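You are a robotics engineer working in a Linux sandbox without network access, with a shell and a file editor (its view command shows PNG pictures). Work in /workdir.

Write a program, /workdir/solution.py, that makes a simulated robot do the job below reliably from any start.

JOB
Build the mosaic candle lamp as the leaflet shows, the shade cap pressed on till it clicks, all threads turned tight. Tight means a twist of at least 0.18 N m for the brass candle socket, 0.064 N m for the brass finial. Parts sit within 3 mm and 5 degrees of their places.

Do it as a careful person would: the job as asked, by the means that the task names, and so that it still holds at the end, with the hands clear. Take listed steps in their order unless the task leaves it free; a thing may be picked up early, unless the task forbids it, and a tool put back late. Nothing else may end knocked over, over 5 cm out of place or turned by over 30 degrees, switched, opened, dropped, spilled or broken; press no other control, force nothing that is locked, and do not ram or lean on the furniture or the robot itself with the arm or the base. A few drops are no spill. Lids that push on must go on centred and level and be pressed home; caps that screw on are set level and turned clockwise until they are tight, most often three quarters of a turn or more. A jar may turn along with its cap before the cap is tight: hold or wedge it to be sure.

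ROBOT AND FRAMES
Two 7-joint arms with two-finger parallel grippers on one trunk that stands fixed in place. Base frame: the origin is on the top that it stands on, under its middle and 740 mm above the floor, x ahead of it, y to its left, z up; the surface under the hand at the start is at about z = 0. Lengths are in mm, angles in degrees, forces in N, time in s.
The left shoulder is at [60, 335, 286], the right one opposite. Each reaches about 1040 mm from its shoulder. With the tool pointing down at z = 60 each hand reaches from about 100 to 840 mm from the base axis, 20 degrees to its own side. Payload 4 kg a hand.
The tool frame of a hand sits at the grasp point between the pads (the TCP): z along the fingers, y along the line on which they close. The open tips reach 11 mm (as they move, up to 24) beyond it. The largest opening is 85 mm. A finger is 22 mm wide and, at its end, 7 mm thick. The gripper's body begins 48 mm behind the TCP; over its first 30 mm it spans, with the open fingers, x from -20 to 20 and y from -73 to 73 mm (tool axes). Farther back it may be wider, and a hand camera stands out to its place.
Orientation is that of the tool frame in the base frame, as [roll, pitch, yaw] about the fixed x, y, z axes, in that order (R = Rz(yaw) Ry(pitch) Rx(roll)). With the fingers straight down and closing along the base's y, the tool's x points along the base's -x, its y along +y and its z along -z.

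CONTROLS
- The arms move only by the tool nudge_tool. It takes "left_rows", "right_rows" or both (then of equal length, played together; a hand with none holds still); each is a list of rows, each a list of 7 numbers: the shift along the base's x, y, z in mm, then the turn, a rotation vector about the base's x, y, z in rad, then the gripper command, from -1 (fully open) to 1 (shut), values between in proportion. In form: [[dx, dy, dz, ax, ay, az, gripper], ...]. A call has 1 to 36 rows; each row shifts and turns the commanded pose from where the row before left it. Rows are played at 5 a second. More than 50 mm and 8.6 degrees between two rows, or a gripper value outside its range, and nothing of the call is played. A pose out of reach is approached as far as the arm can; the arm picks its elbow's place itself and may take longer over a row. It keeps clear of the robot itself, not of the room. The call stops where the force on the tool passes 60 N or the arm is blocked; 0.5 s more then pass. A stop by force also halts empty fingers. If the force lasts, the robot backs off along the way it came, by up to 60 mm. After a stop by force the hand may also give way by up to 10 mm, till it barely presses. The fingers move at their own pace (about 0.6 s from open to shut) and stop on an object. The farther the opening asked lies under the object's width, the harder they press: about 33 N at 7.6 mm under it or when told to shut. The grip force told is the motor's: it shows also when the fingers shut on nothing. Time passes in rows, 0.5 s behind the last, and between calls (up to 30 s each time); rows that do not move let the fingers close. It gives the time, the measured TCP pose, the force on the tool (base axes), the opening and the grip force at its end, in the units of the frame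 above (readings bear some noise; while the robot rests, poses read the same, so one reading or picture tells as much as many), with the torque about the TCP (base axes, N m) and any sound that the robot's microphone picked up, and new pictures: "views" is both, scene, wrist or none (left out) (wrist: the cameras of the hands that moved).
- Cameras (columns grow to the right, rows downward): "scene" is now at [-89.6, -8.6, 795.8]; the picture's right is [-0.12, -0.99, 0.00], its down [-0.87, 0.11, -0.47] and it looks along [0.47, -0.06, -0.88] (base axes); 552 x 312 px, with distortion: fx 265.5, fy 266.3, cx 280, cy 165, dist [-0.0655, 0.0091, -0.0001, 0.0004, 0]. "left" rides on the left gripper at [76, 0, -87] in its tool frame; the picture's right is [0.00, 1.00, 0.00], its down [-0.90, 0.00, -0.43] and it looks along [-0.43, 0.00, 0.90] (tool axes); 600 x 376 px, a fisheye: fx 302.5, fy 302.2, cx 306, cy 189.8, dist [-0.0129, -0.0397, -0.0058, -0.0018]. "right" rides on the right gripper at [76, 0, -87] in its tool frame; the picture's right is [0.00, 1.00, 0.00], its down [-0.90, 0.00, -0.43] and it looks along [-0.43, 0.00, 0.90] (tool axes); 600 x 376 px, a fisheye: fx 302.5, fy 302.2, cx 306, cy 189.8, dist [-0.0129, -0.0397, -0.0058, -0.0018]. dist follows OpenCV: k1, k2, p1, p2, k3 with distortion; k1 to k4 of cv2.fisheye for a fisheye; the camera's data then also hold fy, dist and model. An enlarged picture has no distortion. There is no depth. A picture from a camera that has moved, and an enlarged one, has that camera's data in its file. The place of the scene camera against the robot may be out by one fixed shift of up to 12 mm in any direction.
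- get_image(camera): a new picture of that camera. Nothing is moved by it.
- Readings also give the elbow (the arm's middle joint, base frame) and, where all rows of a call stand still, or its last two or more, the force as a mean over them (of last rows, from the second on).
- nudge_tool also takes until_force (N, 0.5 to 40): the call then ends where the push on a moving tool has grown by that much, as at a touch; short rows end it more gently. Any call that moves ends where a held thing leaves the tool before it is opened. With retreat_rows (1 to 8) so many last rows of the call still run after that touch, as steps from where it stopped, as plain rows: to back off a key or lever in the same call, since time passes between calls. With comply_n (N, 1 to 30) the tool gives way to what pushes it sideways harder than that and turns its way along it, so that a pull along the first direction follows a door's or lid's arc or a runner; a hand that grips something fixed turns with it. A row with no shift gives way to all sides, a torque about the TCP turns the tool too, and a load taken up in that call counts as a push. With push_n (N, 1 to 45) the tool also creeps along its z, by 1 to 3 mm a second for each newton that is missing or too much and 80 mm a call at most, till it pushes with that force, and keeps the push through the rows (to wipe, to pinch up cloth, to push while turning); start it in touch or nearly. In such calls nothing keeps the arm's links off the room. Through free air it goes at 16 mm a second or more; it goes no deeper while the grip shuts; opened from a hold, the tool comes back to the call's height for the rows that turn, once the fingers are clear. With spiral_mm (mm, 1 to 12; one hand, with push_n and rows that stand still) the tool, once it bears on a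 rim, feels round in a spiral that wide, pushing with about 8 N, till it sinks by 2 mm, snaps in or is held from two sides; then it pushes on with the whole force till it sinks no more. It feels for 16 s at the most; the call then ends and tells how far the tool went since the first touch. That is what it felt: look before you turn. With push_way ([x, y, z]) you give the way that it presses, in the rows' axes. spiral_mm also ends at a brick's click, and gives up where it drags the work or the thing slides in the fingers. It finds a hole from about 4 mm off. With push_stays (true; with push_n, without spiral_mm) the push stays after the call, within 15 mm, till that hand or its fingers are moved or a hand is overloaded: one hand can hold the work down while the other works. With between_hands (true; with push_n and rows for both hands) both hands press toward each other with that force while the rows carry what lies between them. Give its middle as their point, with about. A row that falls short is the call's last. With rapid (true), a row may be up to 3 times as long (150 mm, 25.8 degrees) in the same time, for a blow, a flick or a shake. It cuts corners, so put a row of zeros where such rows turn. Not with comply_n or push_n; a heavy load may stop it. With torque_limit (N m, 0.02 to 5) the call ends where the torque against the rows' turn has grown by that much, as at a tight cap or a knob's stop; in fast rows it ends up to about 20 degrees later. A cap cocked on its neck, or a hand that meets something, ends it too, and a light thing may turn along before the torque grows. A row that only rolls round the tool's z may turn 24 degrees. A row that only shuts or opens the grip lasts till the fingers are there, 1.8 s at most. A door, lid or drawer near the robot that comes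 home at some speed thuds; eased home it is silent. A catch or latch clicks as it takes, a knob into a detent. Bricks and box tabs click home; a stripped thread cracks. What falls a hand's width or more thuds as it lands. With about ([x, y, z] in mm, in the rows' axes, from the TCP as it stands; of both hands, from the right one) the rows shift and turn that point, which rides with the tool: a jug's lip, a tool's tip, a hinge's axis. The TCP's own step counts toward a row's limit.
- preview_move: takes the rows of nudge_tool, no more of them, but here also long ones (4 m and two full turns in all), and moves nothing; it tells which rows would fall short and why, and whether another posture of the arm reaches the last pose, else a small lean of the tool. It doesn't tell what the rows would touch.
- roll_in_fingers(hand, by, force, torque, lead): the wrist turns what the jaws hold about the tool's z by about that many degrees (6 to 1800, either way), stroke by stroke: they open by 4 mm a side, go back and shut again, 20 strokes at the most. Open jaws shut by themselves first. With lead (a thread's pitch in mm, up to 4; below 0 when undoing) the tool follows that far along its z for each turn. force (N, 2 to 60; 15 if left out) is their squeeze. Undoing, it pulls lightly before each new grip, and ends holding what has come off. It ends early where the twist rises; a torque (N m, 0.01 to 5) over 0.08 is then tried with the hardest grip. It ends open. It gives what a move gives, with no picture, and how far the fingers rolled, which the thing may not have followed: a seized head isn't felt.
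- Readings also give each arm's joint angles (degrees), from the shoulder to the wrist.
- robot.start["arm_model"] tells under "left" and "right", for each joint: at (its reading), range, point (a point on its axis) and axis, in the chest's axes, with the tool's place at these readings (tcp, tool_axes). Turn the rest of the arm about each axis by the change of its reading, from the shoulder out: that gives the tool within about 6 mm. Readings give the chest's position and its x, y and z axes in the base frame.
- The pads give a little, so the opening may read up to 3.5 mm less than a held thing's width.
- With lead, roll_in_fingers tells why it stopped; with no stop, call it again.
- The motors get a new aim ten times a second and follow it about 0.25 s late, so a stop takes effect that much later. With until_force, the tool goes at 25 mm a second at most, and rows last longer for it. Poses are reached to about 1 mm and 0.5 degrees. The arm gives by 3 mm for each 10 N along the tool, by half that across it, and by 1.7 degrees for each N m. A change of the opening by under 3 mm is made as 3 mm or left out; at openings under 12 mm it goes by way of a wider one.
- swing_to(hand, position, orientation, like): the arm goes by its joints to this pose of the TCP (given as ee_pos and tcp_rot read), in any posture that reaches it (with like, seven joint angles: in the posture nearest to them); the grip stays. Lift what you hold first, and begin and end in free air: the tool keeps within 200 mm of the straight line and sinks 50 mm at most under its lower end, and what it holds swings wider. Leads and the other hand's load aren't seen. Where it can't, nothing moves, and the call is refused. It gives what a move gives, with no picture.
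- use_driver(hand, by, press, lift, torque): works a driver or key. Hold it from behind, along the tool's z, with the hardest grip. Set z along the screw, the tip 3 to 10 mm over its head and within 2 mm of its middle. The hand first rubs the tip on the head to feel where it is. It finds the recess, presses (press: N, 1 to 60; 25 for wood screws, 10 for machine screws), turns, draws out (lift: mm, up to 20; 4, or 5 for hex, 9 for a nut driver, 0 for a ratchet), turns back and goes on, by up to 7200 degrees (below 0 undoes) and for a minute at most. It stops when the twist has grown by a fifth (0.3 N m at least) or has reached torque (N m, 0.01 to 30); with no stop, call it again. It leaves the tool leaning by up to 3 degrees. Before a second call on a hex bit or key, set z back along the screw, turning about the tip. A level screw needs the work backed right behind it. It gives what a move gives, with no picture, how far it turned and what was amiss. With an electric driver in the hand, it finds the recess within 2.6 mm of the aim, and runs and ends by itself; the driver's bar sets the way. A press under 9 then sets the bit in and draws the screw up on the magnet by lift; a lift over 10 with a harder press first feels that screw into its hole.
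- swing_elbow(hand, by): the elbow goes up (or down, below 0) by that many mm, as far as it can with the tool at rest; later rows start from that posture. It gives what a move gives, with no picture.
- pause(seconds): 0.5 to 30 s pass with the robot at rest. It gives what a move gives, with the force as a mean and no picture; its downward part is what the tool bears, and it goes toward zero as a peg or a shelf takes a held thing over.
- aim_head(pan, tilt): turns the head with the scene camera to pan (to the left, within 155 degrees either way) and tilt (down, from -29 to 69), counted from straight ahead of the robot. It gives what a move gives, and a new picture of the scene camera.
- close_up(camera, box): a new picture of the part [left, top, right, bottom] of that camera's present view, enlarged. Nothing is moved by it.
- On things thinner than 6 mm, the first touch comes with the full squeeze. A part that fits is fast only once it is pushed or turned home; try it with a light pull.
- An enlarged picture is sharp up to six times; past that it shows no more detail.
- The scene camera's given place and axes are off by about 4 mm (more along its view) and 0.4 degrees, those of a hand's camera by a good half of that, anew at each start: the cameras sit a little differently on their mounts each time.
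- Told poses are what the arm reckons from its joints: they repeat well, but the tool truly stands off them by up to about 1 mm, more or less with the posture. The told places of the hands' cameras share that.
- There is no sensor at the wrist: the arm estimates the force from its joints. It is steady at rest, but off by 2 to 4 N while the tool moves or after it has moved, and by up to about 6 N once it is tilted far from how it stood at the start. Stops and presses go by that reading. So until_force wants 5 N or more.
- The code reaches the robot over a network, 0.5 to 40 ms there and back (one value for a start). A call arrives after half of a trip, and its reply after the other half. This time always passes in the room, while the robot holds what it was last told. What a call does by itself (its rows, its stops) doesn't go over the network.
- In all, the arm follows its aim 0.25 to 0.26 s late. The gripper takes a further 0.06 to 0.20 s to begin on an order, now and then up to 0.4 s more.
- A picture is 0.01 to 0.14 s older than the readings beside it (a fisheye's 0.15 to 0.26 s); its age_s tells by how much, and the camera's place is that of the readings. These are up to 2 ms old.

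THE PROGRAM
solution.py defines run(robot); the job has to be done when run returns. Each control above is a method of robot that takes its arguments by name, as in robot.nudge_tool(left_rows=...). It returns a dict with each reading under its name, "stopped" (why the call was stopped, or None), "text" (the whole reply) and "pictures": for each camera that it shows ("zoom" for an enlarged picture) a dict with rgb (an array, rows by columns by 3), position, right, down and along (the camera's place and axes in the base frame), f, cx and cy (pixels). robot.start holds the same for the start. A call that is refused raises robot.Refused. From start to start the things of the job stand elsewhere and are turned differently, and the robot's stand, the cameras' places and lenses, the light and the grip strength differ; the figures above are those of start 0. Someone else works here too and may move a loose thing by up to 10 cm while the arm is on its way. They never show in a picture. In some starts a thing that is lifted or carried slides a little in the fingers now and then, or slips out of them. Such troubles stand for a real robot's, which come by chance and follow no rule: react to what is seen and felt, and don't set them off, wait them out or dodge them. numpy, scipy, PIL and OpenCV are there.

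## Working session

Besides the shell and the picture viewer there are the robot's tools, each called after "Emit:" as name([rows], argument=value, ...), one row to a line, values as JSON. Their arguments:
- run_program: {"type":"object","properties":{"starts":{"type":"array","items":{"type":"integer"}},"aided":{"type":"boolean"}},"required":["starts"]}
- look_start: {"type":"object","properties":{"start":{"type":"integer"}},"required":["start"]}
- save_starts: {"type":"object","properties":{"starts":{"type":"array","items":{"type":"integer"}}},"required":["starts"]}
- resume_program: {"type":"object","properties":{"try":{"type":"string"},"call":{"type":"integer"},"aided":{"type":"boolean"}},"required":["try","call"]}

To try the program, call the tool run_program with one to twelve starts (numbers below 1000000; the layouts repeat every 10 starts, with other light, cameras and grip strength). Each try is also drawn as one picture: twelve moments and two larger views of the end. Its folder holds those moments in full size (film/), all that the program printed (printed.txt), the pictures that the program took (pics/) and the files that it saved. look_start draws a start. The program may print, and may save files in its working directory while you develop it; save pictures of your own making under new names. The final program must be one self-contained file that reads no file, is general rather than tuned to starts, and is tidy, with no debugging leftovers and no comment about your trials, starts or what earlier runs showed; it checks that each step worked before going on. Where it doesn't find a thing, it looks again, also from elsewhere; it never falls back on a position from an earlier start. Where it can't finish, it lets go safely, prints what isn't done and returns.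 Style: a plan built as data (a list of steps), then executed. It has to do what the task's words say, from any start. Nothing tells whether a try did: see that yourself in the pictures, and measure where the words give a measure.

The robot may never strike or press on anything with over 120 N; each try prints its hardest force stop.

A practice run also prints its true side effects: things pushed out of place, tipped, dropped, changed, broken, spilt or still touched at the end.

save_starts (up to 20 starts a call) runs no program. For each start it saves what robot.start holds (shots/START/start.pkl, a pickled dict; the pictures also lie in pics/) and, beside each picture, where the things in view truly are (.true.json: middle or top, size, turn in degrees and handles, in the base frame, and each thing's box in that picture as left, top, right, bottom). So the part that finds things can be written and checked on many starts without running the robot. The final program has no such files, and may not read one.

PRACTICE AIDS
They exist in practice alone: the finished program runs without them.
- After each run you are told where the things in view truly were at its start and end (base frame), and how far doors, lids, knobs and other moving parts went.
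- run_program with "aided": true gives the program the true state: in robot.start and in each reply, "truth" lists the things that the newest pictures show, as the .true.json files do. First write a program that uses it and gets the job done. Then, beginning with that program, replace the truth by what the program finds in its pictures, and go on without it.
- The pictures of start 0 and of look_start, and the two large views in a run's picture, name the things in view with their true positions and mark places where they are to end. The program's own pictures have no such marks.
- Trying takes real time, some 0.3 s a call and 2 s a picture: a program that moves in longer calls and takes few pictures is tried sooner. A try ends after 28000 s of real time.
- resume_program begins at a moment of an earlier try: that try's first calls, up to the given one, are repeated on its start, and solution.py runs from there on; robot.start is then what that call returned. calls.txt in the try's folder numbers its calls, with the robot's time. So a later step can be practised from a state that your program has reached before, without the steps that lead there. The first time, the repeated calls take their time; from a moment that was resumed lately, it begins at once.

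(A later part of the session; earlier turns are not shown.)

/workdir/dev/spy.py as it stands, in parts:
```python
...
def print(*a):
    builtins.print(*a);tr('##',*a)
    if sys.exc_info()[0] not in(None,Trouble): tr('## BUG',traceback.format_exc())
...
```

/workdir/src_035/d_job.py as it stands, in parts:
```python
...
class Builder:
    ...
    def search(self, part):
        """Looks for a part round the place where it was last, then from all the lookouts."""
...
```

```bash
cd /workdir && sed -n 1,420p src/d_job.py
```

```text
# ------------------------------------------------------------------ looking

SURE, LIKELY = 0.7, 0.45      # likeness of a part on the table
SEEN = 0.45                   # share of a part's outline that has to lie on edges


class Eyes:
    """The camera of a hand. It keeps the world up to date."""

    def __init__(self, link, hand, world):
        self.link, self.hand, self.world = link, hand, world
        self.mount, self.table = np.eye(4), None
        self.lens, self.lens_tool = Picture(link.readings["pictures"][hand.side]), hand.pose
        self.overview = Picture(link.readings["pictures"]["scene"])
        self.first_hold = np.eye(4)      # how the part in the fingers sat when they took it

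    def wide(self):
        self.link.settle()
        reply = self.link.call("get_image", camera=self.hand.side)
        picture = Picture(reply["pictures"][self.hand.side], self.mount, self.table)
        self.table = picture.table
        return picture

    def zoom(self, point, radius):
        self.link.settle()
        point = place(self.lens_tool, local(self.hand.pose, point))
        half = np.clip(radius / self.lens.grain(point), 50, self.lens.size[1] / 2)
        centre = np.clip(self.lens.project(point), half, self.lens.size - half)
        box = [int(v) for v in (*centre - half, *centre + half)]
        reply = self.link.call("close_up", camera=self.hand.side, box=box)
        return Picture(reply["pictures"]["zoom"], self.mount, self.table)

    def zoom_on(self, part, pose):
        return self.zoom(place(pose, UP * part.height / 2), np.hypot(part.radius, part.height / 2) + 16)

    def loose(self, colour):
        return [part for part in PARTS if part.colour == colour and part not in (*self.world.lamp, self.hand.load)]

    def identify(self, wanted, pictures, point, thorough):
        """Which part lies at a point: (likeness, part, pose). Only the wanted ones are tried as fallen."""
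        found = recognise(self.loose(wanted[0].colour), pictures, point, fallen=False)
        if thorough or found[0] < SURE or found[1] not in wanted:
            found = max(found, recognise(wanted, pictures, point, fallen=True), key=lambda entry: entry[0])
        return found

    def look_over(self):
        """Forgets the parts that are gone from their places, and examines what else lies on the table."""
        picture, world = self.wide(), self.world
        world.note_table(picture)
        for part, pose in list(world.poses.items()):
            inside = place(pose, (part.spheres[:, :3] + part.middle) / 2)
            if part not in world.lamp and picture.shows(inside).all():
                if picture.sample(picture.foreign, inside).mean() < 0.2:
                    world.forget(part)
        for point, radius, colour in picture.patches():
            wanted = [part for part in self.loose(colour) if world.marks.get(part, 0) < SURE
                      and 0.4 * part.radius < radius < part.radius + part.height / 3 + 8]
            if wanted and world.sight_gap(picture.eye, point) > 6:
                mark, part, pose = self.identify(wanted, [self.zoom(point, 1.4 * radius + 25)], point, thorough=False)
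                if mark > world.marks.get(part, LIKELY):
                    world.note(part, pose, mark)
        return picture

    def examine(self, part, pictures):
        """Settles from close-ups what lies where the part is believed to be. Returns whether it is that part."""
        point = place(self.world.poses[part], part.middle)
        mark, seen, pose = self.identify([part], pictures, point, thorough=True)
        self.world.forget(part)
        if mark > LIKELY + 0.1:
            self.world.note(seen, pose, mark)
        return part in self.world.poses

    def still_there(self, part):
        pose = self.world.poses[part]
        return fit_near(part, pose, self.zoom_on(part, pose), grid(4, 0.8), UPRIGHT, self.hiders(part))[0] > 0.7 * SEEN

    def sight_leaflet(self, pictures):
        self.world.leaflet = find_leaflet(self.overview, pictures)
        if self.world.leaflet is None:
            self.overview = Picture(self.link.call("get_image", camera="scene")["pictures"]["scene"])
            self.world.leaflet = find_leaflet(self.overview, pictures)

    def hiders(self, part):
        lamp = [(other, self.world.poses[other]) for other in self.world.lamp if other is not part]
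        return lamp + [(self.hand.load, self.hand.load_pose)] * (self.hand.load is not None)

    def sight_foot(self):
        """Measures the foot anew, wherever it may have been pushed. Returns whether it was seen."""
        poses = self.world.poses
        guess, hiders = poses[FOOT], self.hiders(FOOT)
        mark, foot = fit_near(FOOT, guess, self.zoom(guess[:3, 3], 80), grid(9, 1), UPRIGHT, hiders)
        if mark < SEEN:
            guess = scan_table(FOOT, guess, self.wide(), 110, 3, hiders)[1]
            hiders = [(other, pose if other is self.hand.load else shifted(pose, (guess - poses[FOOT])[:3, 3]))
                      for other, pose in hiders]
            mark, foot = fit_near(FOOT, guess, self.zoom(guess[:3, 3], 80), grid(9, 1), UPRIGHT, hiders)
        if mark > SEEN:
            shift = (foot - poses[FOOT])[:3, 3]
            poses.update({other: shifted(poses[other], shift) for other in self.world.lamp})
        return mark > SEEN

    def sight_lamp(self, part):
        """Measures a part of the lamp anew, by way of the foot if need be. Returns whether its place is known."""
        for retry in (False, True) if part is not FOOT else ():
            guess = frame([*self.world.poses[part][:2, 3], part.seat])
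            mark, pose = fit_near(part, guess, self.zoom_on(part, guess), grid(4, 0.8), UPRIGHT, self.hiders(part))
            if mark > SEEN:
                self.world.poses[part] = pose
            if mark > SEEN or retry:
                return True
            if not self.sight_foot():
                return False
        return self.sight_foot()

    def sight_fitted(self, part):
        """Seeks a part on its seat, then all along its way there. Returns its pose, or None."""
        guess = frame([*self.world.poses[part.onto][:2, 3], part.seat])
        slack = np.array([part.play, part.play, 5, 0.015, 0.015, 1e-6])
        for way in (part.proud + 2, part.entry - part.seat):
            half = (part.height + way) / 2
            picture = self.zoom(place(guess, UP * half), half + part.radius + 10)
            shifts = (UP * np.arange(-2, way + 2, 0.8)[:, None, None] + grid(part.play, 1)).reshape(-1, 3)
            mark, pose = fit_near(part, guess, picture, shifts, slack, self.hiders(part))
            if mark > SEEN and mark > shows_through(part, pose, picture, self.hiders(part)) + 0.25:
                return pose
        return None

    def sight_grip(self, part):
        """Measures how the fingers have taken a part that still stands."""
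        guess = self.world.poses[part]
        mark, pose = fit_near(part, guess, self.zoom_on(part, guess), grid(6, 0.8), UPRIGHT)
        if mark < SEEN:
            raise Trouble(f"the {part.name} does not stand between the fingers")
        self.first_hold = self.hand.hold = np.linalg.inv(self.hand.pose) @ pose

    def sight_load(self):
        """Measures the part in the fingers anew, for it may have slid. Returns its pose."""
        hand, part = self.hand, self.hand.load
        picture, axes = self.zoom_on(part, hand.load_pose), hand.pose[:3, :3]
        slides = grid(14, 0.8, axes[:, 1] / 5, axes[:, 2])
        mark, pose = fit_near(part, hand.pose @ self.first_hold, picture, slides, HELD, axes=axes)
        if mark < SEEN:
            raise Trouble(f"the {part.name} has shifted too far in the fingers")
        hand.hold = np.linalg.inv(hand.pose) @ pose
        return pose


# ------------------------------------------------------------------ building

LOOKOUTS = [(580, -210), (320, 40), (450, -90), (680, -380), (400, 200), (200, 120), (260, -130), (480, -480)]
LOOKOUT_HEIGHT, LOOKOUT_LEAN = 360, -20          # so leaned, the camera looks straight down
CLEAR_HEIGHT = 420
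# Postures: the TCP, the tool's heading and lean, and the joint angles to keep near.
LEFT_REST = ([400, 480, 400], 90, 0, [-20, 20, -20, 85, 10, 80, 70])
LEFT_LEVEL = ([450, 250, 340], -90, 90, [-29, 45, -6, 110, -66, 97, -24])
RIGHT_READY = ([*LOOKOUTS[0], LOOKOUT_HEIGHT], -152, LOOKOUT_LEAN, [0, 25, -25, 80, 12, 80, 10])
LOWEST_ON_ROD = FOOT.height - 42                 # any lower, and the rod would meet the gripper's body
WOBBLES = [(0, 0), (0, 0), (1.2, 0), (-1.2, 0), (0, 1.2), (0, -1.2)]
TRIES = 10


class Builder:
    """The steps of the job, and the skills that they are made of."""

    def __init__(self, robot):
        self.link, self.world = Link(robot), World()
        self.hand, self.helper = Hand(self.link, "right"), Hand(self.link, "left")
        self.planner, self.eyes = Planner(self.hand, self.world), Eyes(self.link, self.hand, self.world)

    # ---- getting about

    def travel(self, end, opening=None, land=True):
        """Goes up, across and down to a pose. The fingers change their opening once they are up."""
        hand = self.hand
        if hand.is_at(end, 3, 1) and (opening is None or abs(opening - hand.opening) <= 1):
            return
        first, *stations = self.planner.route(hand.aim, end, max(hand.width, opening or 0))
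        pace = 20 if hand.load else 40
        if opening is not None and abs(opening - hand.opening) > 1:
            if not hand.is_at(first, 3, 2):
                hand.go(first, pace=pace)
            hand.opening = min(opening, FULL_OPENING)
        hand.go(first, *stations, *[end] * land, pace=pace, leaning=min(tilt_of(first), tilt_of(end)) < 150)

    def carry_to_lamp(self):
        """Takes the load low over the table to beside the lamp, and there up and over it."""
        hand, axis = self.hand, self.world.poses[FOOT][:3, 3]
        hover = tool_pose(axis + UP * (hand.load.entry + 10 + hand.hold[2, 3]), hand.easy_heading(axis))
        back = unit((hand.aim - hover)[:3, 3] * [1, 1, 0])
        for gap in (110, 150, 190):
            beside = at_height(shifted(hover, gap * back), hand.aim[2, 3])
            column = [at_height(beside, z) for z in np.linspace(beside[2, 3] + 25, hover[2, 3] + 20, 12)]
            if apart(hand.aim, hover) > gap + 20 and self.planner.room(column, hand.width) > SPARE:
                self.travel(beside, land=False)
                break
        self.travel(hover)

    def rise_over(self, spot, height):
        """Goes to a place high over the table. An arm that has wound itself up on its way is set straight there."""
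        point, hand = np.r_[spot, height], self.hand
        heading = hand.easy_heading(point)
        try:
            self.travel(tool_pose(point, heading, LOOKOUT_LEAN), FULL_OPENING)
        except Trouble:
            if not hand.wound_up:
                raise
            hand.go(at_height(hand.aim, height))
        if hand.wound_up:
            hand.swing(point, heading, LOOKOUT_LEAN, like=[float(heading + 165), 20, 0, 80, 0, 70, 20])

    def straighten(self):
        if self.hand.wound_up:
            self.rise_over(LOOKOUTS[0], CLEAR_HEIGHT)

    def look_out_from(self, spot):
        self.rise_over(spot, LOOKOUT_HEIGHT)
        return self.eyes.look_over()

    # ---- finding and taking parts

    def search(self, part):
        """Looks for a part round the place where it was last, then from all the lookouts."""
        point = self.world.last_seen.get(part)
        heading = None
        for distance in () if point is None else (180, 300):
            self.travel(self.planner.viewpoint(part, point * [1, 1, 0], distance, heading), FULL_OPENING)
            self.eyes.look_over()
            heading = self.hand.heading(self.hand.aim)
            if part in self.world.poses:
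                return
        for spot in LOOKOUTS:
            self.look_out_from(spot)
            if part in self.world.poses:
                return
        raise Trouble(f"the {part.name} is nowhere to be seen")

    def look_at(self, part, unlike=None):
        point = place(self.world.poses[part], part.middle)
        self.travel(self.planner.viewpoint(part, point, 100 + part.height / 2, unlike), FULL_OPENING)

    def locate(self, part):
        """Finds out from close by how a part lies now; a fallen one is seen from two sides."""
        poses, eyes = self.world.poses, self.eyes
        self.straighten()
        for _ in range(4):
            if part not in poses:
                self.search(part)
            believed = poses[part]
            self.look_at(part)
            eyes.look_over()
            if part not in poses or apart(poses[part], believed) > 40:
                continue
            pictures = [eyes.zoom_on(part, poses[part])]
            if not eyes.examine(part, pictures):
                continue
            if tilt_of(poses[part]) < 6:
                return
            self.look_at(part, unlike=self.hand.heading(self.hand.aim))
            if eyes.examine(part, [eyes.zoom_on(part, poses[part]), *pictures]):
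                return
        raise Trouble(f"the {part.name} could not be made out")

    def locate_on_foot(self, part):
        """Looks for a part on the foot from three sides. Returns whether it lies there."""
        foot, hiders = self.world.poses[FOOT], self.eyes.hiders(part)
        pictures = [self.eyes.zoom(foot[:3, 3], 115) for _ in self.round_the_lamp(part)]
        for picture in pictures:
            pose = refine(part, fit_on_foot(part, foot, picture, hiders)[1], pictures, LEANING, hiders)
            matches = np.concatenate([agreement(part, pose, each, hiders)[0] for each in pictures])
            if matches.sum() > SEEN * max(len(matches), 100):
                self.world.note(part, pose, LIKELY)
                return True
        return False

    def take(self, part, grasp):
        """Comes down on a part, after a last look, and shuts the fingers on it."""
        hand = self.hand
        self.travel(shifted(grasp.tool, UP * 40), grasp.opening)
        if not self.eyes.still_there(part):
            self.world.forget(part)
            raise Trouble(f"the {part.name} is not where it was")
        if not hand.approach(grasp.tool, pace=5):
            raise Trouble(f"the fingers met something on their way to the {part.name}")
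        hand.close_on(part, grasp.width, 3.5 if grasp.firm else grasp.width / 2)
        hand.hold = np.linalg.inv(hand.pose) @ self.world.poses[part]

    def lift(self, part):
        self.hand.load = part
        self.world.forget(part)

    def let_go(self):
        self.hand.load = None
        self.hand.grip(self.hand.width + SPARE - 4)

    def set_down(self, landing):
        part = self.hand.load
        self.travel(shifted(landing, UP * 30))
        self.hand.approach(landing, pace=3)
        pose = self.hand.load_pose
        self.let_go()
        rotation = np.eye(3) if tilt_of(pose) < part.footing else pose[:3, :3]
        self.world.note(part, part.on_table(rotation, place(pose, part.middle)), LIKELY)

    def can_move(self, grasp, landing):
        """Whether the arm can go to a grasp, from there to a landing, and away again."""
        above = shifted(grasp.tool, UP * 40)
        away = tool_pose(CROSSROADS + UP * LOOKOUT_HEIGHT, self.hand.easy_heading(CROSSROADS))
        try:
            there, onward, back = (self.planner.route(start, end, grasp.opening)
                                   for start, end in ((self.hand.aim, above), (above, landing), (landing, away)))
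        except Trouble:
            return False
        return self.hand.could_pass([*there, grasp.tool, *onward, landing, *back])

    def rearrange(self, part):
        """Turns or moves a part that can't be taken upright as it lies."""
        for grasp, landing in islice(self.planner.regrasps(part), 30):
            if self.can_move(grasp, landing):
                self.take(part, grasp)
                self.lift(part)
                return self.set_down(landing)
        raise Trouble(f"the hand can't get at the {part.name}")

    def fetch(self, part):
        """Takes a part upright: from the table, or from the lamp if it got stuck there."""
        for _ in range(7):
            pose = self.world.poses.get(part)
            try:
                if pose is None or apart(pose, self.world.poses[FOOT]) > 10:
                    self.locate(part)
            except Trouble:
                if not self.locate_on_foot(part):
                    self.world.add_to_lamp(part)      # the one place left, where the next try looks for it
                    raise
            grasp = self.planner.upright_grasp(part)
            if grasp is not None:
                self.take(part, grasp)
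                self.eyes.sight_grip(part)
                return self.lift(part)
            self.rearrange(part)
        raise Trouble(f"the {part.name} would not stand up")

    # ---- working at the lamp

    def line_up(self, target):
        """Brings the middle of the load's base to a point."""
        hand = self.hand
        for _ in range(3):
            miss = target - hand.load_pose[:3, 3]
            if np.linalg.norm(miss * [1, 1, 0.3]) < 0.35:
                return
            hand.move(shifted(hand.aim, miss), pace=10)

    def sink(self, height, pace):
        """Feels the load's base down to a height. Returns whether the hand got as low as it may."""
        goal = shifted(self.hand.aim, UP * (height - self.hand.load_pose[2, 3]))
        return self.hand.approach(at_height(goal, max(goal[2, 3], LOWEST_ON_ROD)), pace)

    def lower_onto_lamp(self):
        """Lowers the load onto its place. Where it catches, it is lifted and aimed anew."""
        hand, part = self.hand, self.hand.load
        rest = part.seat + part.proud
        for wobble in WOBBLES:
            self.carry_to_lamp()
            if not self.eyes.sight_lamp(part.onto):
                if not any(self.eyes.sight_foot() for _ in self.round_the_lamp(part)):
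                    raise Trouble("the lamp is not to be seen")
            axis = self.world.poses[part.onto]
            if apart(axis, hand.load_pose) > 15:
                continue
            self.eyes.sight_load()
            self.line_up(np.r_[axis[:2, 3] + wobble, part.entry + 5])
            self.sink(max(part.entry - 8, rest - 3), pace=2)
            height = self.eyes.sight_load()[2, 3]
            if height < rest + 1.5:
                return
            if height < part.entry - 5 and (self.sink(rest - 3, pace=4) or hand.load_pose[2, 3] < rest + 2.5):
                return
        raise Trouble(f"the {part.name} would not go on")

    def round_the_lamp(self, part):
        """Stops on three sides of the lamp in turn, high enough to clear that part."""
        for roll in (0, 80, -80):
            axis = self.world.poses[FOOT][:3, 3]
            view = tool_pose(axis + UP * (part.entry + part.height + 25), self.hand.easy_heading(axis) + roll)
            self.travel(shifted(view, 55 * view[:3, 0]), None if self.hand.load else FULL_OPENING)
            yield

    def inspect(self, part):
        """Looks for a part on the lamp. Returns how far it sits above its seat."""
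        for _ in self.round_the_lamp(part):
            self.eyes.sight_lamp(part.onto)
            pose = self.eyes.sight_fitted(part)
            if pose is not None:
                self.world.note(part, pose)
                return pose[2, 3] - part.seat
        self.world.forget(part)
        raise Trouble(f"the {part.name} is not on the lamp")

    def surround(self, part):
        """Comes down with open fingers either side of a part of the lamp."""
        point = place(self.world.poses[part], UP * part.grasp)
        tool = tool_pose(point, self.hand.easy_heading(point) + 60)
        self.travel(shifted(tool, UP * 35), part.width + SPARE)
        if not self.hand.approach(tool, pace=5):
            raise Trouble(f"the fingers met something on their way to the {part.name}")

    def steady(self, part):
        """The left hand comes in level and holds a part of the lamp."""
        helper, point = self.helper, place(self.world.poses[part], UP * part.waist)
        helper.swing(*LEFT_LEVEL)
        for heading in (-90, -110, -130, -70):
            tool = tool_pose(point, heading, 90)
            before = shifted(tool, -100 * tool[:3, 2])
            if helper.could_pass([before, tool]):
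                helper.go(before)
                if not helper.approach(tool, pace=5):
                    raise Trouble(f"the left hand met something on its way to the {part.name}")
```

```bash
cd /workdir && sed -n 420,900p src/d_job.py
```

```text
                    raise Trouble(f"the left hand met something on its way to the {part.name}")
                return helper.close_on(part, part.width)
        raise Trouble(f"the left hand can't get at the {part.name}")

    def withdraw_helper(self):
        helper = self.helper
        helper.aim = helper.pose
        if FOOT in self.world.poses and apart(helper.aim, self.world.poses[FOOT]) < 150:
            helper.grip(FULL_OPENING)
            helper.go(shifted(helper.aim, -100 * helper.aim[:3, 2]), tool_pose(*LEFT_LEVEL[:3]), pace=25)

    # ---- the steps

    def unfold(self):
        for hand in (self.helper, self.hand):
            hand.go(at_height(hand.aim, 380))
        self.helper.swing(*LEFT_REST)
        self.hand.swing(*RIGHT_READY)

    def survey(self):
        self.eyes.sight_leaflet([self.look_out_from(spot) for spot in LOOKOUTS[:2]])
        for part in PARTS:
            if part not in self.world.poses:
                self.search(part)

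    def measure_foot(self):
        """Pictures from all round the foot tell where it stands and how the camera sits on its mount."""
        if FOOT not in self.world.poses:
            self.search(FOOT)
        point, pictures = self.world.poses[FOOT][:3, 3], []
        for roll, height in ((100, 260), (0, 190), (-100, 260)):
            self.travel(tool_pose(point + UP * height, self.hand.easy_heading(point) + roll))
            pictures.append(self.eyes.zoom(point, 75))
        mount, foot = calibrate(pictures, frame(point))
        self.world.forget(FOOT)
        if min(agreement(FOOT, foot, picture)[0].mean() for picture in pictures) < SEEN:
            raise Trouble("the pictures of the foot do not agree")
        self.eyes.mount = mount
        self.world.note(FOOT, foot)
        self.world.lamp.append(FOOT)

    def put_on(self, part):
        """Sets a part on the lamp; a threaded one gets its first turn."""
        if part not in self.world.lamp:
            self.fetch(part)
            self.hand.heard = ""
            self.lower_onto_lamp()
            if part.pitch:
                self.hand.screw(360, part.pitch, torque=0.1)
            else:
                self.let_go()
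            self.world.add_to_lamp(part)
        height = self.inspect(part)
        if height > part.proud + 3:
            self.world.lamp.remove(part)
            raise Trouble(f"the {part.name} sits {height:.0f} mm above its seat")

    def tighten(self, part, torque, steadied=None):
        """Turns a part until it withstands the torque twice on its seat, or the hardest grip keeps slipping there."""
        if part not in self.world.lamp:
            self.put_on(part)
        if steadied:
            self.steady(steadied)
        height, rounds_on_seat = self.inspect(part), 0
        for _ in range(8):
            self.surround(part)
            turns = np.clip(height / part.pitch + 1, 1.5, 3)
            tight = self.hand.screw(360 * turns, part.pitch, torque) and self.hand.screw(40, part.pitch, torque)
            height = self.inspect(part)
            rounds_on_seat += height < 2.5
            if height < 2.5 and (tight or rounds_on_seat > 3):
                if not tight:
                    print(f"The {part.name} is turned home, but {torque} N m could not be felt on it.")
                return self.withdraw_helper()
        raise Trouble(f"the {part.name} stays {height:.1f} mm above its seat")

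    def press_home(self, part, force):
        """Presses a cap with both fingertips, either side of its stud, until it clicks."""
        hand, opening = self.hand, 14
        if part not in self.world.lamp:
            self.put_on(part)
        if "snap" not in hand.heard:
            top = max(height for radius, height in part.section if radius > opening / 2)
            point = place(self.world.poses[part], UP * (top + finger_reach(opening)))
            tool = tool_pose(point, hand.easy_heading(point))
            self.travel(shifted(tool, UP * 20), opening)
            hand.go(shifted(tool, UP * 3))
            hand.move(shifted(tool, -UP * 14), pace=1, until_force=force)
            hand.move(shifted(tool, UP * 20))
        if self.inspect(part) > 2.5 or "snap" not in hand.heard:
            raise Trouble(f"the {part.name} did not click")

    def stand_clear(self):
        self.withdraw_helper()
        self.rise_over(LOOKOUTS[0], CLEAR_HEIGHT)

    def check_lamp(self):
        if not any(self.eyes.sight_foot() for _ in self.round_the_lamp(FINIAL)):
            raise Trouble("the foot is not to be seen")
        for part in (CAP, FINIAL):
            if abs(self.inspect(part)) > 3 or apart(self.world.poses[part], self.world.poses[FOOT]) > 3.5:
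                raise Trouble(f"the {part.name} is not in its place")

    # ---- trouble

    def empty_hands(self):
        """After trouble: takes note of a lost part, sets a held one down, and opens the fingers."""
        hand, part, world = self.hand, self.hand.load, self.world
        hand.aim = hand.pose
        if hand.lost_load:
            hand.load, world.last_seen[part] = None, place(hand.load_pose, part.middle)
            if apart(hand.load_pose, world.poses[FOOT]) < 10:
                world.add_to_lamp(part)
        elif part:
            self.set_down(self.planner.any_landing(world.last_seen[part]))
        hand.grip(max(hand.width + 14, hand.opening) if hand.opening == 0 else hand.opening)
        self.withdraw_helper()
        self.straighten()

    def carry_out(self, step):
        """Tries a step until it has worked. Returns whether it has."""
        for attempt in range(TRIES):
            try:
                if attempt:
                    self.empty_hands()
                step.action(self, **step.details)
                return True
            except (Trouble, ValueError, LookupError, cv2.error) as trouble:
                print(f"While trying to {step.words}: {trouble}.")
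        return False


@dataclass
class Step:
    words: str
    action: Callable
    details: dict


def step(words, action, **details):
    return Step(words, action, details)


PLAN = [
    step("unfold the arms", Builder.unfold),
    step("find the parts", Builder.survey),
    step("measure the foot", Builder.measure_foot),
    step("slide the dome onto the rod", Builder.put_on, part=DOME),
    step("slide the blue bead onto the rod", Builder.put_on, part=BLUE),
    step("slide the baluster onto the rod", Builder.put_on, part=BALUSTER),
    step("slide the red bead onto the rod", Builder.put_on, part=RED),
    step("slide the shade ring onto the rod", Builder.put_on, part=RING),
    step("start the candle socket on the rod", Builder.put_on, part=SOCKET),
    step("turn the candle socket tight", Builder.tighten, part=SOCKET, torque=0.26),
    step("stand the candle in its socket", Builder.put_on, part=CANDLE),
    step("set the shade in its ring", Builder.put_on, part=SHADE),
    step("set the cap on the shade", Builder.put_on, part=CAP),
    step("press the cap until it clicks", Builder.press_home, part=CAP, force=25),
    step("start the finial on the cap", Builder.put_on, part=FINIAL),
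    step("turn the finial tight", Builder.tighten, part=FINIAL, torque=0.12, steadied=CAP),
    step("check the lamp", Builder.check_lamp),
    step("take the hands clear", Builder.stand_clear),
]


def run(robot):
    builder, left = Builder(robot), list(PLAN)
    while left and builder.carry_out(left[0]):
        left.pop(0)
    if left:
        builder.carry_out(step("let go", Builder.empty_hands))
        if builder.carry_out(left[-1]):
            left.pop()
    print("Not done: " + "; ".join(each.words for each in left) if left else "The lamp is built.")
```

```bash
cd /workdir && ls runs | sed 's/_start.*//' | sort | uniq -c | tr '\n' ';'; echo; python - <<'E'
import re,glob,collections
import numpy as np
D=collections.defaultdict(list)
for f in sorted(glob.glob('runs/03[0-6]_*/trace.txt')):
    L=open(f).read().split('\n')
    for i,l in enumerate(L):
        if 'sight_load' in l and 'hold' in l and l.startswith(' >'):
            p=re.search(r'fit_near (.*?) mark',L[i-1])
            e=re.search(r'err \[(.*?)\]',l)
            if p and e: D[(p.group(1),f[5:8]>'030')].append((f[5:].split('/')[0],float(e.group(1).split()[2])))
for k in sorted(D):
    v=np.array([x[1] for x in D[k]])
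    print(k,len(v),'mean %.1f sd %.1f min %.1f max %.1f'%(v.mean(),v.std(),v.min(),v.max()))
for k in (('finial',False),('finial',True)):
    by=collections.defaultdict(list)
    for a,b in D[k]: by[a].append(b)
    for a in by: print(a,by[a])
E
```

```text
      1 002;      1 003;      1 004;      1 005;      1 006;      1 007;      1 008;      1 009;      1 010;      1 011;      1 012;      1 013;      1 014;      1 015;      1 016;      1 018;      4 019;     12 020;      1 021;      1 022;     10 023;     10 024;      8 025;      1 028;     10 029;     10 030;      1 031;      1 032;      4 033;      1 034;     10 035;      1 036;
```

```bash
cd /workdir && cat src/b_vision.py
```

```text
# ------------------------------------------------------------------ pictures

CELL = 5
CELLS = np.dstack([*np.mgrid[-300:1000:CELL, -900:600:CELL], np.zeros((260, 300))])      # a map of the table top


class Picture:
    """A picture with its lens and its place. `mount` corrects the told place of the camera."""

    def __init__(self, data, mount=np.eye(4), table=None):
        self.rgb = cv2.GaussianBlur(data["rgb"].astype(np.float32), (0, 0), 0.7)
        self.told = frame(data["position"], np.column_stack([data["right"], data["down"], data["along"]]))
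        self.pose = self.told @ mount
        self.focal = np.array([data["f"], data.get("fy", data["f"])], float)
        self.centre = np.array([data["cx"], data["cy"]], float)
        self.size = np.array(self.rgb.shape[1::-1])
        # The lens, as a table from the angle off its axis to the distance from the picture's centre.
        self.angles = np.linspace(0, 1.2, 1200)
        k = data.get("dist", [0, 0])
        if data.get("model") == "fisheye":
            self.radii = self.angles * np.polyval([*k[::-1], 1], self.angles ** 2)
        else:
            self.radii = np.tan(self.angles) * np.polyval([k[1], k[0], 1], np.tan(self.angles) ** 2)
        self.table = self.commonest_tint() if table is None else table

    @property
    def eye(self):
        return self.pose[:3, 3]

    def project(self, points):
        x, y, z = np.moveaxis(local(self.pose, points), -1, 0)
        off = np.hypot(x, y) + 1e-9
        radius = np.interp(np.arctan2(off, z), self.angles, self.radii, right=50) / off
        return np.stack([x * radius, y * radius], -1) * self.focal + self.centre

    def point_at(self, pixel, z):
        """Where the ray through a pixel meets that height."""
        off = (np.asarray(pixel) - self.centre) / self.focal
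        angle = np.interp(np.linalg.norm(off), self.radii, self.angles)
        ray = self.pose[:3, :3] @ np.r_[unit(off) * np.sin(angle), np.cos(angle)]
        return self.eye + ray * (z - self.eye[2]) / min(ray[2], -0.05)

    def grain(self, point):
        """The size of a pixel at a point."""
        ray = unit(point - self.eye)
        steps = np.linalg.svd(ray[None])[2][1:]
        return 1 / max(np.linalg.norm(self.project(point + steps) - self.project(point), axis=1).min(), 0.05)

    def shows(self, points, margin=2):
        pixels = self.project(points)
        return ((pixels >= margin) & (pixels < self.size - margin)).all(-1)

    def sample(self, image, points):
        pixels = self.project(points).astype(np.float32).reshape(-1, points.shape[-2], 2)
        values = cv2.remap(image, pixels, None, cv2.INTER_LINEAR, borderMode=cv2.BORDER_REPLICATE)
        return values.reshape(points.shape[:-1] + image.shape[2:])

    @cached_property
    def tint(self):
        """Red and blue against green, free of the brightness."""
        return (self.rgb[..., ::2] - self.rgb[..., 1:2]) / (self.rgb.sum(-1, keepdims=True) + 12)

    def commonest_tint(self):
        """The tint of the table: the least red one among those that fill much of the picture."""
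        tints = cv2.blur(self.tint, (5, 5))[self.rgb.sum(-1) > 150]
        counts, reds, blues = np.histogram2d(*tints.T, bins=80, range=[(-0.2, 0.2)] * 2)
        counts = ndimage.gaussian_filter(counts, 1.5)
        i, j = np.argwhere((counts == ndimage.maximum_filter(counts, 5)) & (counts >= 0.3 * counts.max()))[0]
        return np.median(tints[np.linalg.norm(tints - [reds[i], blues[j]], axis=1) < 0.025], axis=0)

    @cached_property
    def foreign(self):
        """0 where the picture shows the bare table, 1 where it shows something else."""
        off = np.linalg.norm(cv2.GaussianBlur(self.tint, (0, 0), 0.6) - self.table, axis=-1)
        level = np.maximum(0.4 * cv2.dilate(off, np.ones((5, 5))), 0.038)
        mask = np.maximum(np.clip(1.5 * off / level - 1, 0, 1), self.rgb.sum(-1) < 70).astype(np.float32)
        return ndimage.grey_closing(mask, 5)

    @cached_property
    def paper(self):
        """1 where the picture is as pale as paper."""
        pale = np.linalg.norm(self.tint - self.table - [0.055, 0.04], axis=-1) < 0.045
        bright = self.rgb.sum(-1) > 0.8 * np.median(self.rgb.sum(-1))
        return ndimage.grey_closing(np.float32(pale & bright), 5)

    @cached_property
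    def features(self):
        """Two colour differences and a little of the brightness, in which edges are sought."""
        return np.dstack([self.rgb[..., ::2] - self.rgb[..., 1:2], 0.4 * self.rgb[..., 1]])

    def patches(self):
        """Whatever lies on the table with table round it: (point, radius, colour), the largest first."""
        gaps, _ = ndimage.label(self.foreign < 0.5)
        mask = np.bincount(gaps.ravel())[gaps] < 150
        depth = cv2.distanceTransform(np.uint8(mask | (gaps == 0)), cv2.DIST_L2, 5)
        peaks = np.argwhere((depth >= 2.5) & (depth == cv2.dilate(depth, np.ones((5, 5)))))
        angles = np.radians(np.arange(0, 360, 10))
        circle, taken = np.column_stack([np.sin(angles), np.cos(angles)]), []
        for peak in sorted(peaks, key=lambda peak: -depth[tuple(peak)]):
            size = depth[tuple(peak)]
            round_ = ndimage.map_coordinates(self.foreign, (peak + circle * (1.5 * size + 3)).T, order=0, cval=1)
            if round_.mean() > 0.6 or any(np.linalg.norm(peak - other) < 1.3 * reach for other, reach in taken):
                continue
            taken.append((peak, size))
            inside = np.int32(peak + circle * size * np.array([0.3, 0.55, 0.8])[:, None, None]).reshape(-1, 2)
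            tint = np.median(self.tint[tuple(np.clip(inside, 0, self.size[::-1] - 1).T)], axis=0) - self.table
            colour = min(TINTS, key=lambda name: np.linalg.norm(tint - TINTS[name]))
            point = self.point_at(peak[::-1], np.median([part.middle[2] for part in PARTS if part.colour == colour]))
            yield point, size * self.grain(point), colour


# ------------------------------------------------------------------ fitting parts to pictures

@dataclass
class Outline:
    """Points on the edges that a part shows, with their directions across the edge."""
    points: np.ndarray
    normals: np.ndarray
    outer: np.ndarray      # whether the background lies beside the point


def outline(part, pose, eye, hiders=(), count=60):
    """The silhouette and the creases of a part, without what it or the `hiders` cover."""
    eye_here = local(pose, eye)
    away, bearing = np.hypot(*eye_here[:2]) + 1e-6, np.arctan2(eye_here[1], eye_here[0])
    spacing = 2 * np.pi * max(part.radius, 16) / count
    corners = part.corners
    sides = np.roll(corners, -1, axis=0) - corners
    faces = unit(sides[:, ::-1] * [1, -1])
    rows = []      # radius, height, bearing from the eye's, and the edge's direction (outward, round, up)
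    for i, (corner, side, face) in enumerate(zip(corners, sides, faces)):
        if corner[0] == 0 and side[0] == 0:
            continue
        level = corner - [0, eye_here[2]]
        if abs(face @ level) < abs(face[0] * away):
            graze, steps = np.arccos(face @ level / (face[0] * away)), int(np.linalg.norm(side) / spacing) + 1
            rows += [(*(corner + side * (k + 0.5) / steps), sign * graze, side[0], 0, side[1])
                     for k in range(steps) for sign in (-1, 1)]
        if corner[0] > 0:
            round_ = np.linspace(0, 2 * np.pi, max(int(2 * np.pi * corner[0] / spacing), 24), endpoint=False)
            this, last = (f @ level < f[0] * away * np.cos(round_) for f in (face, faces[i - 1]))
            sharp = face @ faces[i - 1] < 0.75 and side @ faces[i - 1] < 0
            rows += [(*corner, angle, 0, 1, 0) for angle in round_[(this != last) | (this & last & sharp)]]
    r, z, angle, outward, round_, up = np.array(rows).T
    cos, sin = np.cos(angle + bearing), np.sin(angle + bearing)
    points = np.column_stack([r * cos, r * sin, z])
    rays = unit(eye_here - points)
    normals = unit(np.cross(rays, np.column_stack([outward * cos - round_ * sin, outward * sin + round_ * cos, up])))

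    path = rays[:, None] * np.arange(1, 2.5 * part.radius + part.height, 1.5 + spacing / 8)[:, None]
    visible = part.distance(points[:, None] + path).min(1) > -0.4
    points, normals, path = points[visible], normals[visible], path[visible]
    beside = [part.distance((points + side * normals)[:, None] - path + path[:, :1]).min(1) for side in (-1.2, 1.2)]
    normals *= np.where(beside[1] >= beside[0], 1, -1)[:, None]
    points, normals, outer = place(pose, points), normals @ pose[:3, :3].T, np.maximum(*beside) > 0.5
    for other, other_pose in hiders:
        path = points[:, None] + unit(eye - points)[:, None] * np.arange(1, 330, 3)[:, None]
        visible = other.distance(local(other_pose, path)).min(1) > -0.3
        points, normals, outer = points[visible], normals[visible], outer[visible]
    return Outline(points, normals, outer)


def edge_profiles(picture, edges, span, rough=False):
    """How strong an edge is at each offset across the outline: offsets, and strengths from 0 to 1.

    With `rough`, only the borders against the table count.
    """
    step = max(picture.grain(edges.points.mean(0)) * 0.7, span / 30)
    offsets = np.arange(-int(span / step) - 10, int(span / step) + 11) * step
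    across = edges.points[:, None] + edges.normals[:, None] * offsets[:, None]
    if rough:
        fall = -ndimage.gaussian_filter1d(picture.sample(picture.foreign, across), 1.3, axis=1, order=1)
        return offsets, np.clip(4 * fall, 0, 1) * (edges.outer & picture.shows(edges.points, 6))[:, None]
    values = picture.sample(picture.features, across)
    slope = np.linalg.norm(ndimage.gaussian_filter1d(values, 1.3, axis=1, order=1), axis=-1)
    slope /= ndimage.gaussian_filter1d(values[..., 2], 2, axis=1) + 12
    crest = ndimage.maximum_filter1d(slope, 9, axis=1)
    peak = slope - ndimage.grey_opening(slope, (1, 15))
    strength = (slope / (crest + 1e-9)) ** 4 * peak ** 2 / (peak ** 2 + 0.035 ** 2)
    strength[:, :3] = strength[:, -3:] = 0
    return offsets, strength * picture.shows(edges.points, 6)[:, None]


def rigid_rates(edges, pivot, axes):
    """How shifts (mm) along those axes, and turns (rad) about them at the pivot, move each point across its edge."""
    return np.hstack([edges.normals @ axes, np.cross(edges.points - pivot, edges.normals) @ axes])


def nudged(pose, change, pivot, axes):
    return shifted(turned(pose, cv2.Rodrigues(axes @ change[3:])[0], pivot), axes @ change[:3])


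def pull_to_edges(sets, slack, done, reach):
    """The change of the unknowns that brings outlines onto edges.

    Each set holds offsets, strengths and rates. `slack` is how far each unknown is trusted to
    stay from its first value, and `done` how far it has already gone.
    """
    change = np.zeros(len(slack))
    for blur in np.geomspace(reach, reach / 3, 6):
        normal, pull = np.diag(1 / slack ** 2), -(done + change) / slack ** 2
        for offsets, strength, rates in sets:
            step = offsets[1] - offsets[0]
            width = max(blur, 1.5 * step)
            misses = offsets - (rates @ change)[:, None]
            weights = strength * np.exp(-0.5 * (misses / width) ** 2)
            total = weights.sum(1) + 1e-9
            trust = total / (total + 1.0) / (width + 0.3) ** 2
            normal += rates.T @ (rates * trust[:, None])
            pull += rates.T @ (trust * (weights * misses).sum(1) / total)
        change += np.linalg.solve(normal, pull)
    return change


UPRIGHT = np.array([10, 10, 1e-3, 1e-6, 1e-6, 1e-6])     # slack of a part that stands on a known height
FALLEN = np.array([10, 10, 0.7, 0.03, 0.03, 0.5])
LEANING = np.array([10, 10, 1.5, 0.06, 0.06, 0.5])
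HELD = np.array([0.45, 1.5, 3, 0.002, 0.012, 1e-6])      # in the tool's axes


def refine(part, pose, pictures, slack, hiders=(), reach=2.0, axes=np.eye(3)):
    """The nearby pose whose outline lies best on the edges in the pictures."""
    done = np.zeros(6)
    for reach in (reach, reach / 2, reach / 4, 0.4):
        pivot, sets = place(pose, UP * part.height / 2), []
        for picture in pictures:
            edges = outline(part, pose, picture.eye, hiders, 90)
            if len(edges.points):
                sets.append((*edge_profiles(picture, edges, 2.5 * reach + 0.5), rigid_rates(edges, pivot, axes)))
        change = pull_to_edges(sets, slack, done, reach)
        pose, done = nudged(pose, change, pivot, axes), done + change
    return pose


def agreement(part, pose, picture, hiders=()):
    """For each point of the outline, how well the picture has an edge there; and the outline."""
    edges = outline(part, pose, picture.eye, hiders, 90)
    if len(edges.points) == 0:
        return np.zeros(0), edges
    offsets, strength = edge_profiles(picture, edges, 1.0)
    width = 0.35 + 0.5 * (offsets[1] - offsets[0])
    return (strength * np.exp(-0.5 * (offsets / width) ** 4)).max(1), edges


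def shows_through(part, pose, picture, others):
    """How well the picture has those edges of other parts that this part, so posed, would hide."""
    hidden = []
    for other, other_pose in others:
        matches, edges = agreement(other, other_pose, picture, [each for each in others if each[0] is not other])
        path = edges.points[:, None] + unit(picture.eye - edges.points)[:, None] * np.arange(3, 200, 2)[:, None]
        hidden += list(matches[part.distance(local(pose, path)).min(1) < -1])
    return sum(hidden) / max(len(hidden), 8)


def grid(span, step, first=(1, 0, 0), second=(0, 1, 0)):
    ticks = np.arange(-int(span / step), int(span / step) + 1) * step
    return (ticks[:, None, None] * np.array(first) + ticks[None, :, None] * np.array(second)).reshape(-1, 3)


def standing_out(picture, edges, shifts):
    """For each shift of an outline, how well it has something inside it and the table outside."""
    if edges.outer.sum() < 8:
        return np.zeros(len(shifts))
    points, normals = edges.points[edges.outer], edges.normals[edges.outer]
    gap = max(1.0, 1.3 * picture.grain(points[0]))
    inside, outside = (picture.sample(picture.foreign, shifts[:, None] + (points + side * normals))
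                       for side in (-gap - 1.2, gap))
    return (inside * (1.25 - outside) * picture.shows(shifts[:, None] + points)).mean(1) - 0.25


def scan_table(part, pose, picture, span, step, hiders=()):
    """The level shift of a pose at which it stands out best from the table: (score, pose)."""
    shifts = grid(span, step)
    scores = standing_out(picture, outline(part, pose, picture.eye, hiders, 36), shifts)
    return scores.max(), shifted(pose, shifts[scores.argmax()])


def likeness(part, pose, pictures):
    """How well the pictures show this part, so posed, on the table. Holes, studs and wicks count extra."""
    marks = []
    for picture in pictures:
        matches, edges = agreement(part, pose, picture)
        details = matches[np.linalg.norm(local(pose, edges.points)[:, :2], axis=1) < 6]
        marks.append((matches.mean() + standing_out(picture, edges, np.zeros((1, 3)))[0]) / 2
                     + 0.2 * np.clip((details - 0.45).sum() / 20, -1, 1))
    return np.mean(marks)


def recognise(parts, pictures, point, fallen):
    """Which of the parts the pictures show near a point, and how it lies: (likeness, part, pose)."""
    eye, found = pictures[0].eye, []
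    for part in parts:
        guesses = []
        for rotation in part.attitudes()[:None if fallen else 1]:
            height = place(part.on_table(rotation, point), part.middle)[2]
            pose = part.on_table(rotation, point + (eye - point) * (height - point[2]) / (eye[2] - point[2]))
            guesses.append(scan_table(part, pose, pictures[0], 7 + part.height / 8, 1.3))
        ranked = sorted(guesses[1:], key=lambda guess: -guess[0])
        for _, pose in guesses[:1] + ranked[:12] + [guess for guess in ranked[12:] if tilt_of(guess[1]) > 179]:
            upright = tilt_of(pose) < 1
            pose = refine(part, pose, pictures, UPRIGHT if upright else FALLEN, reach=2.5)
            found.append((likeness(part, pose, pictures) + 0.02 * upright, part, pose))
    return max(found, key=lambda entry: entry[0])


def fit_near(part, pose, picture, shifts, slack, hiders=(), axes=np.eye(3)):
    """A part against any background, within those shifts of a pose: (agreement, pose)."""
    edges = outline(part, pose, picture.eye, hiders, 50)
    if len(edges.points) < 8:
        return 0.0, pose
    gap = max(0.6, 1.5 * picture.grain(pose[:3, 3]))
    one, two = (picture.sample(picture.features, shifts[:, None] + (edges.points + side * edges.normals))
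                for side in (-gap, gap))
    contrast = np.linalg.norm(one - two, axis=-1) / (one[..., 2] + two[..., 2] + 24)
    scores, tries = (contrast / (contrast + 0.12)).mean(1), [pose]
    for _ in range(3):
        best = shifts[scores.argmax()]
        tries.append(shifted(pose, best))
        scores[np.linalg.norm(shifts - best, axis=1) < 3] = 0
    tries = [refine(part, each, [picture], slack, hiders, 1.2, axes) for each in tries]
    matches = [agreement(part, each, picture, hiders)[0] for each in tries]
    return max(zip([each.sum() / max(len(each), 8) for each in matches], tries), key=lambda fit: fit[0])


def fit_on_foot(part, foot, picture, hiders):
    """A part that lies flat on the foot's slope or leans on its rim: (agreement, pose)."""
    fits = []
    for way, tilt in product(range(0, 360, 30), (0, 180)):
        slope = foot @ frame(UP * 24.3, spin(UP, way) @ spin([0, 1, 0], 13.5))
        guess = slope @ part.on_table(spin([0, 1, 0], tilt), np.array([FOOT.radius + 2, 0, 0]))
        fits.append(fit_near(part, guess, picture, grid(24, 1.5, *slope[:3, :2].T), LEANING, hiders))
    return max(fits, key=lambda fit: fit[0])


def calibrate(pictures, foot):
    """From pictures of the foot taken all round it: the camera's mount, and the foot's pose."""
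    slack, done = np.array([10, 10, 3, 3, 4, 0.005, 0.005, 0.005]), np.zeros(8)
    mount, start = np.eye(4), foot[:2, 3]
    for reach in (7.0, 4.0, 2.0, 1.0, 0.6, 0.4):
        sets = []
        for picture in pictures:
            picture.pose = picture.told @ mount
            edges = outline(FOOT, foot, picture.eye, count=120)
            rates = np.hstack([edges.normals[:, :2], -rigid_rates(edges, picture.eye, picture.pose[:3, :3])])
            sets.append((*edge_profiles(picture, edges, 2.5 * reach + 0.5, rough=reach > 1), rates))
        done += pull_to_edges(sets, slack, done, reach)
        foot = frame(np.r_[start + done[:2], 0])
        mount = frame(done[2:5], cv2.Rodrigues(done[5:])[0])
    return mount, foot


def leaflet_likeness(picture, places, yaw):
    """For each place, how well the picture shows the leaflet's face there, and the table round its base."""
    half, slope, table = LEAFLET_WIDTH / 2, LEAFLET_RAKE / LEAFLET_HEIGHT, 1 - picture.foreign
    along, back = np.linspace(12 - half, half - 12, 9), np.linspace(-12, 12 - LEAFLET_DEPTH, 5)

    def seen(image, pattern):
        points = places[:, None] + np.array(pattern) @ spin(UP, yaw).T
        return picture.sample(image, points) * picture.shows(points)

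    face = seen(picture.paper - table, [(-z * slope, y, z) for z in (50, 150, 250) for y in along[::2]])
    front = seen(picture.paper, [(-6 * slope, y, 6) for y in along]) * seen(table, [(5, y, 0) for y in along])
    sides = [seen(picture.foreign, [(x, side * (half - 5), 0) for x in back])
             * seen(table, [(x, side * (half + 5), 0) for x in back]) for side in (-1, 1)]
    return face.mean(1) + front.mean(1) + 0.7 * np.mean(sides, axis=2).max(0)


def find_leaflet(overview, closer):
    """The leaflet's pose, roughly from an overview and then finely from closer pictures; None if it isn't seen."""
    def best(places, yaws, weights):
        scores = np.array([sum(weight * leaflet_likeness(picture, places, yaw) for picture, weight in weights)
                           for yaw in yaws])
        i, j = np.unravel_index(scores.argmax(), scores.shape)
        return scores[i, j], places[j], yaws[i]

    bare = overview.shows(CELLS) & (overview.sample(overview.foreign, CELLS) < 0.5)
    rim = CELLS[ndimage.binary_dilation(bare, iterations=2) & ~bare]
    score, point, yaw = best(rim, np.arange(0, 360, 3), [(overview, 1)])
    if score < 1.6:
        return None
    _, point, yaw = best(point + grid(24, 3), yaw + np.arange(-3, 4), [(overview, 0.3), *product(closer, [1])])
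    return frame(point, spin(UP, yaw))
```

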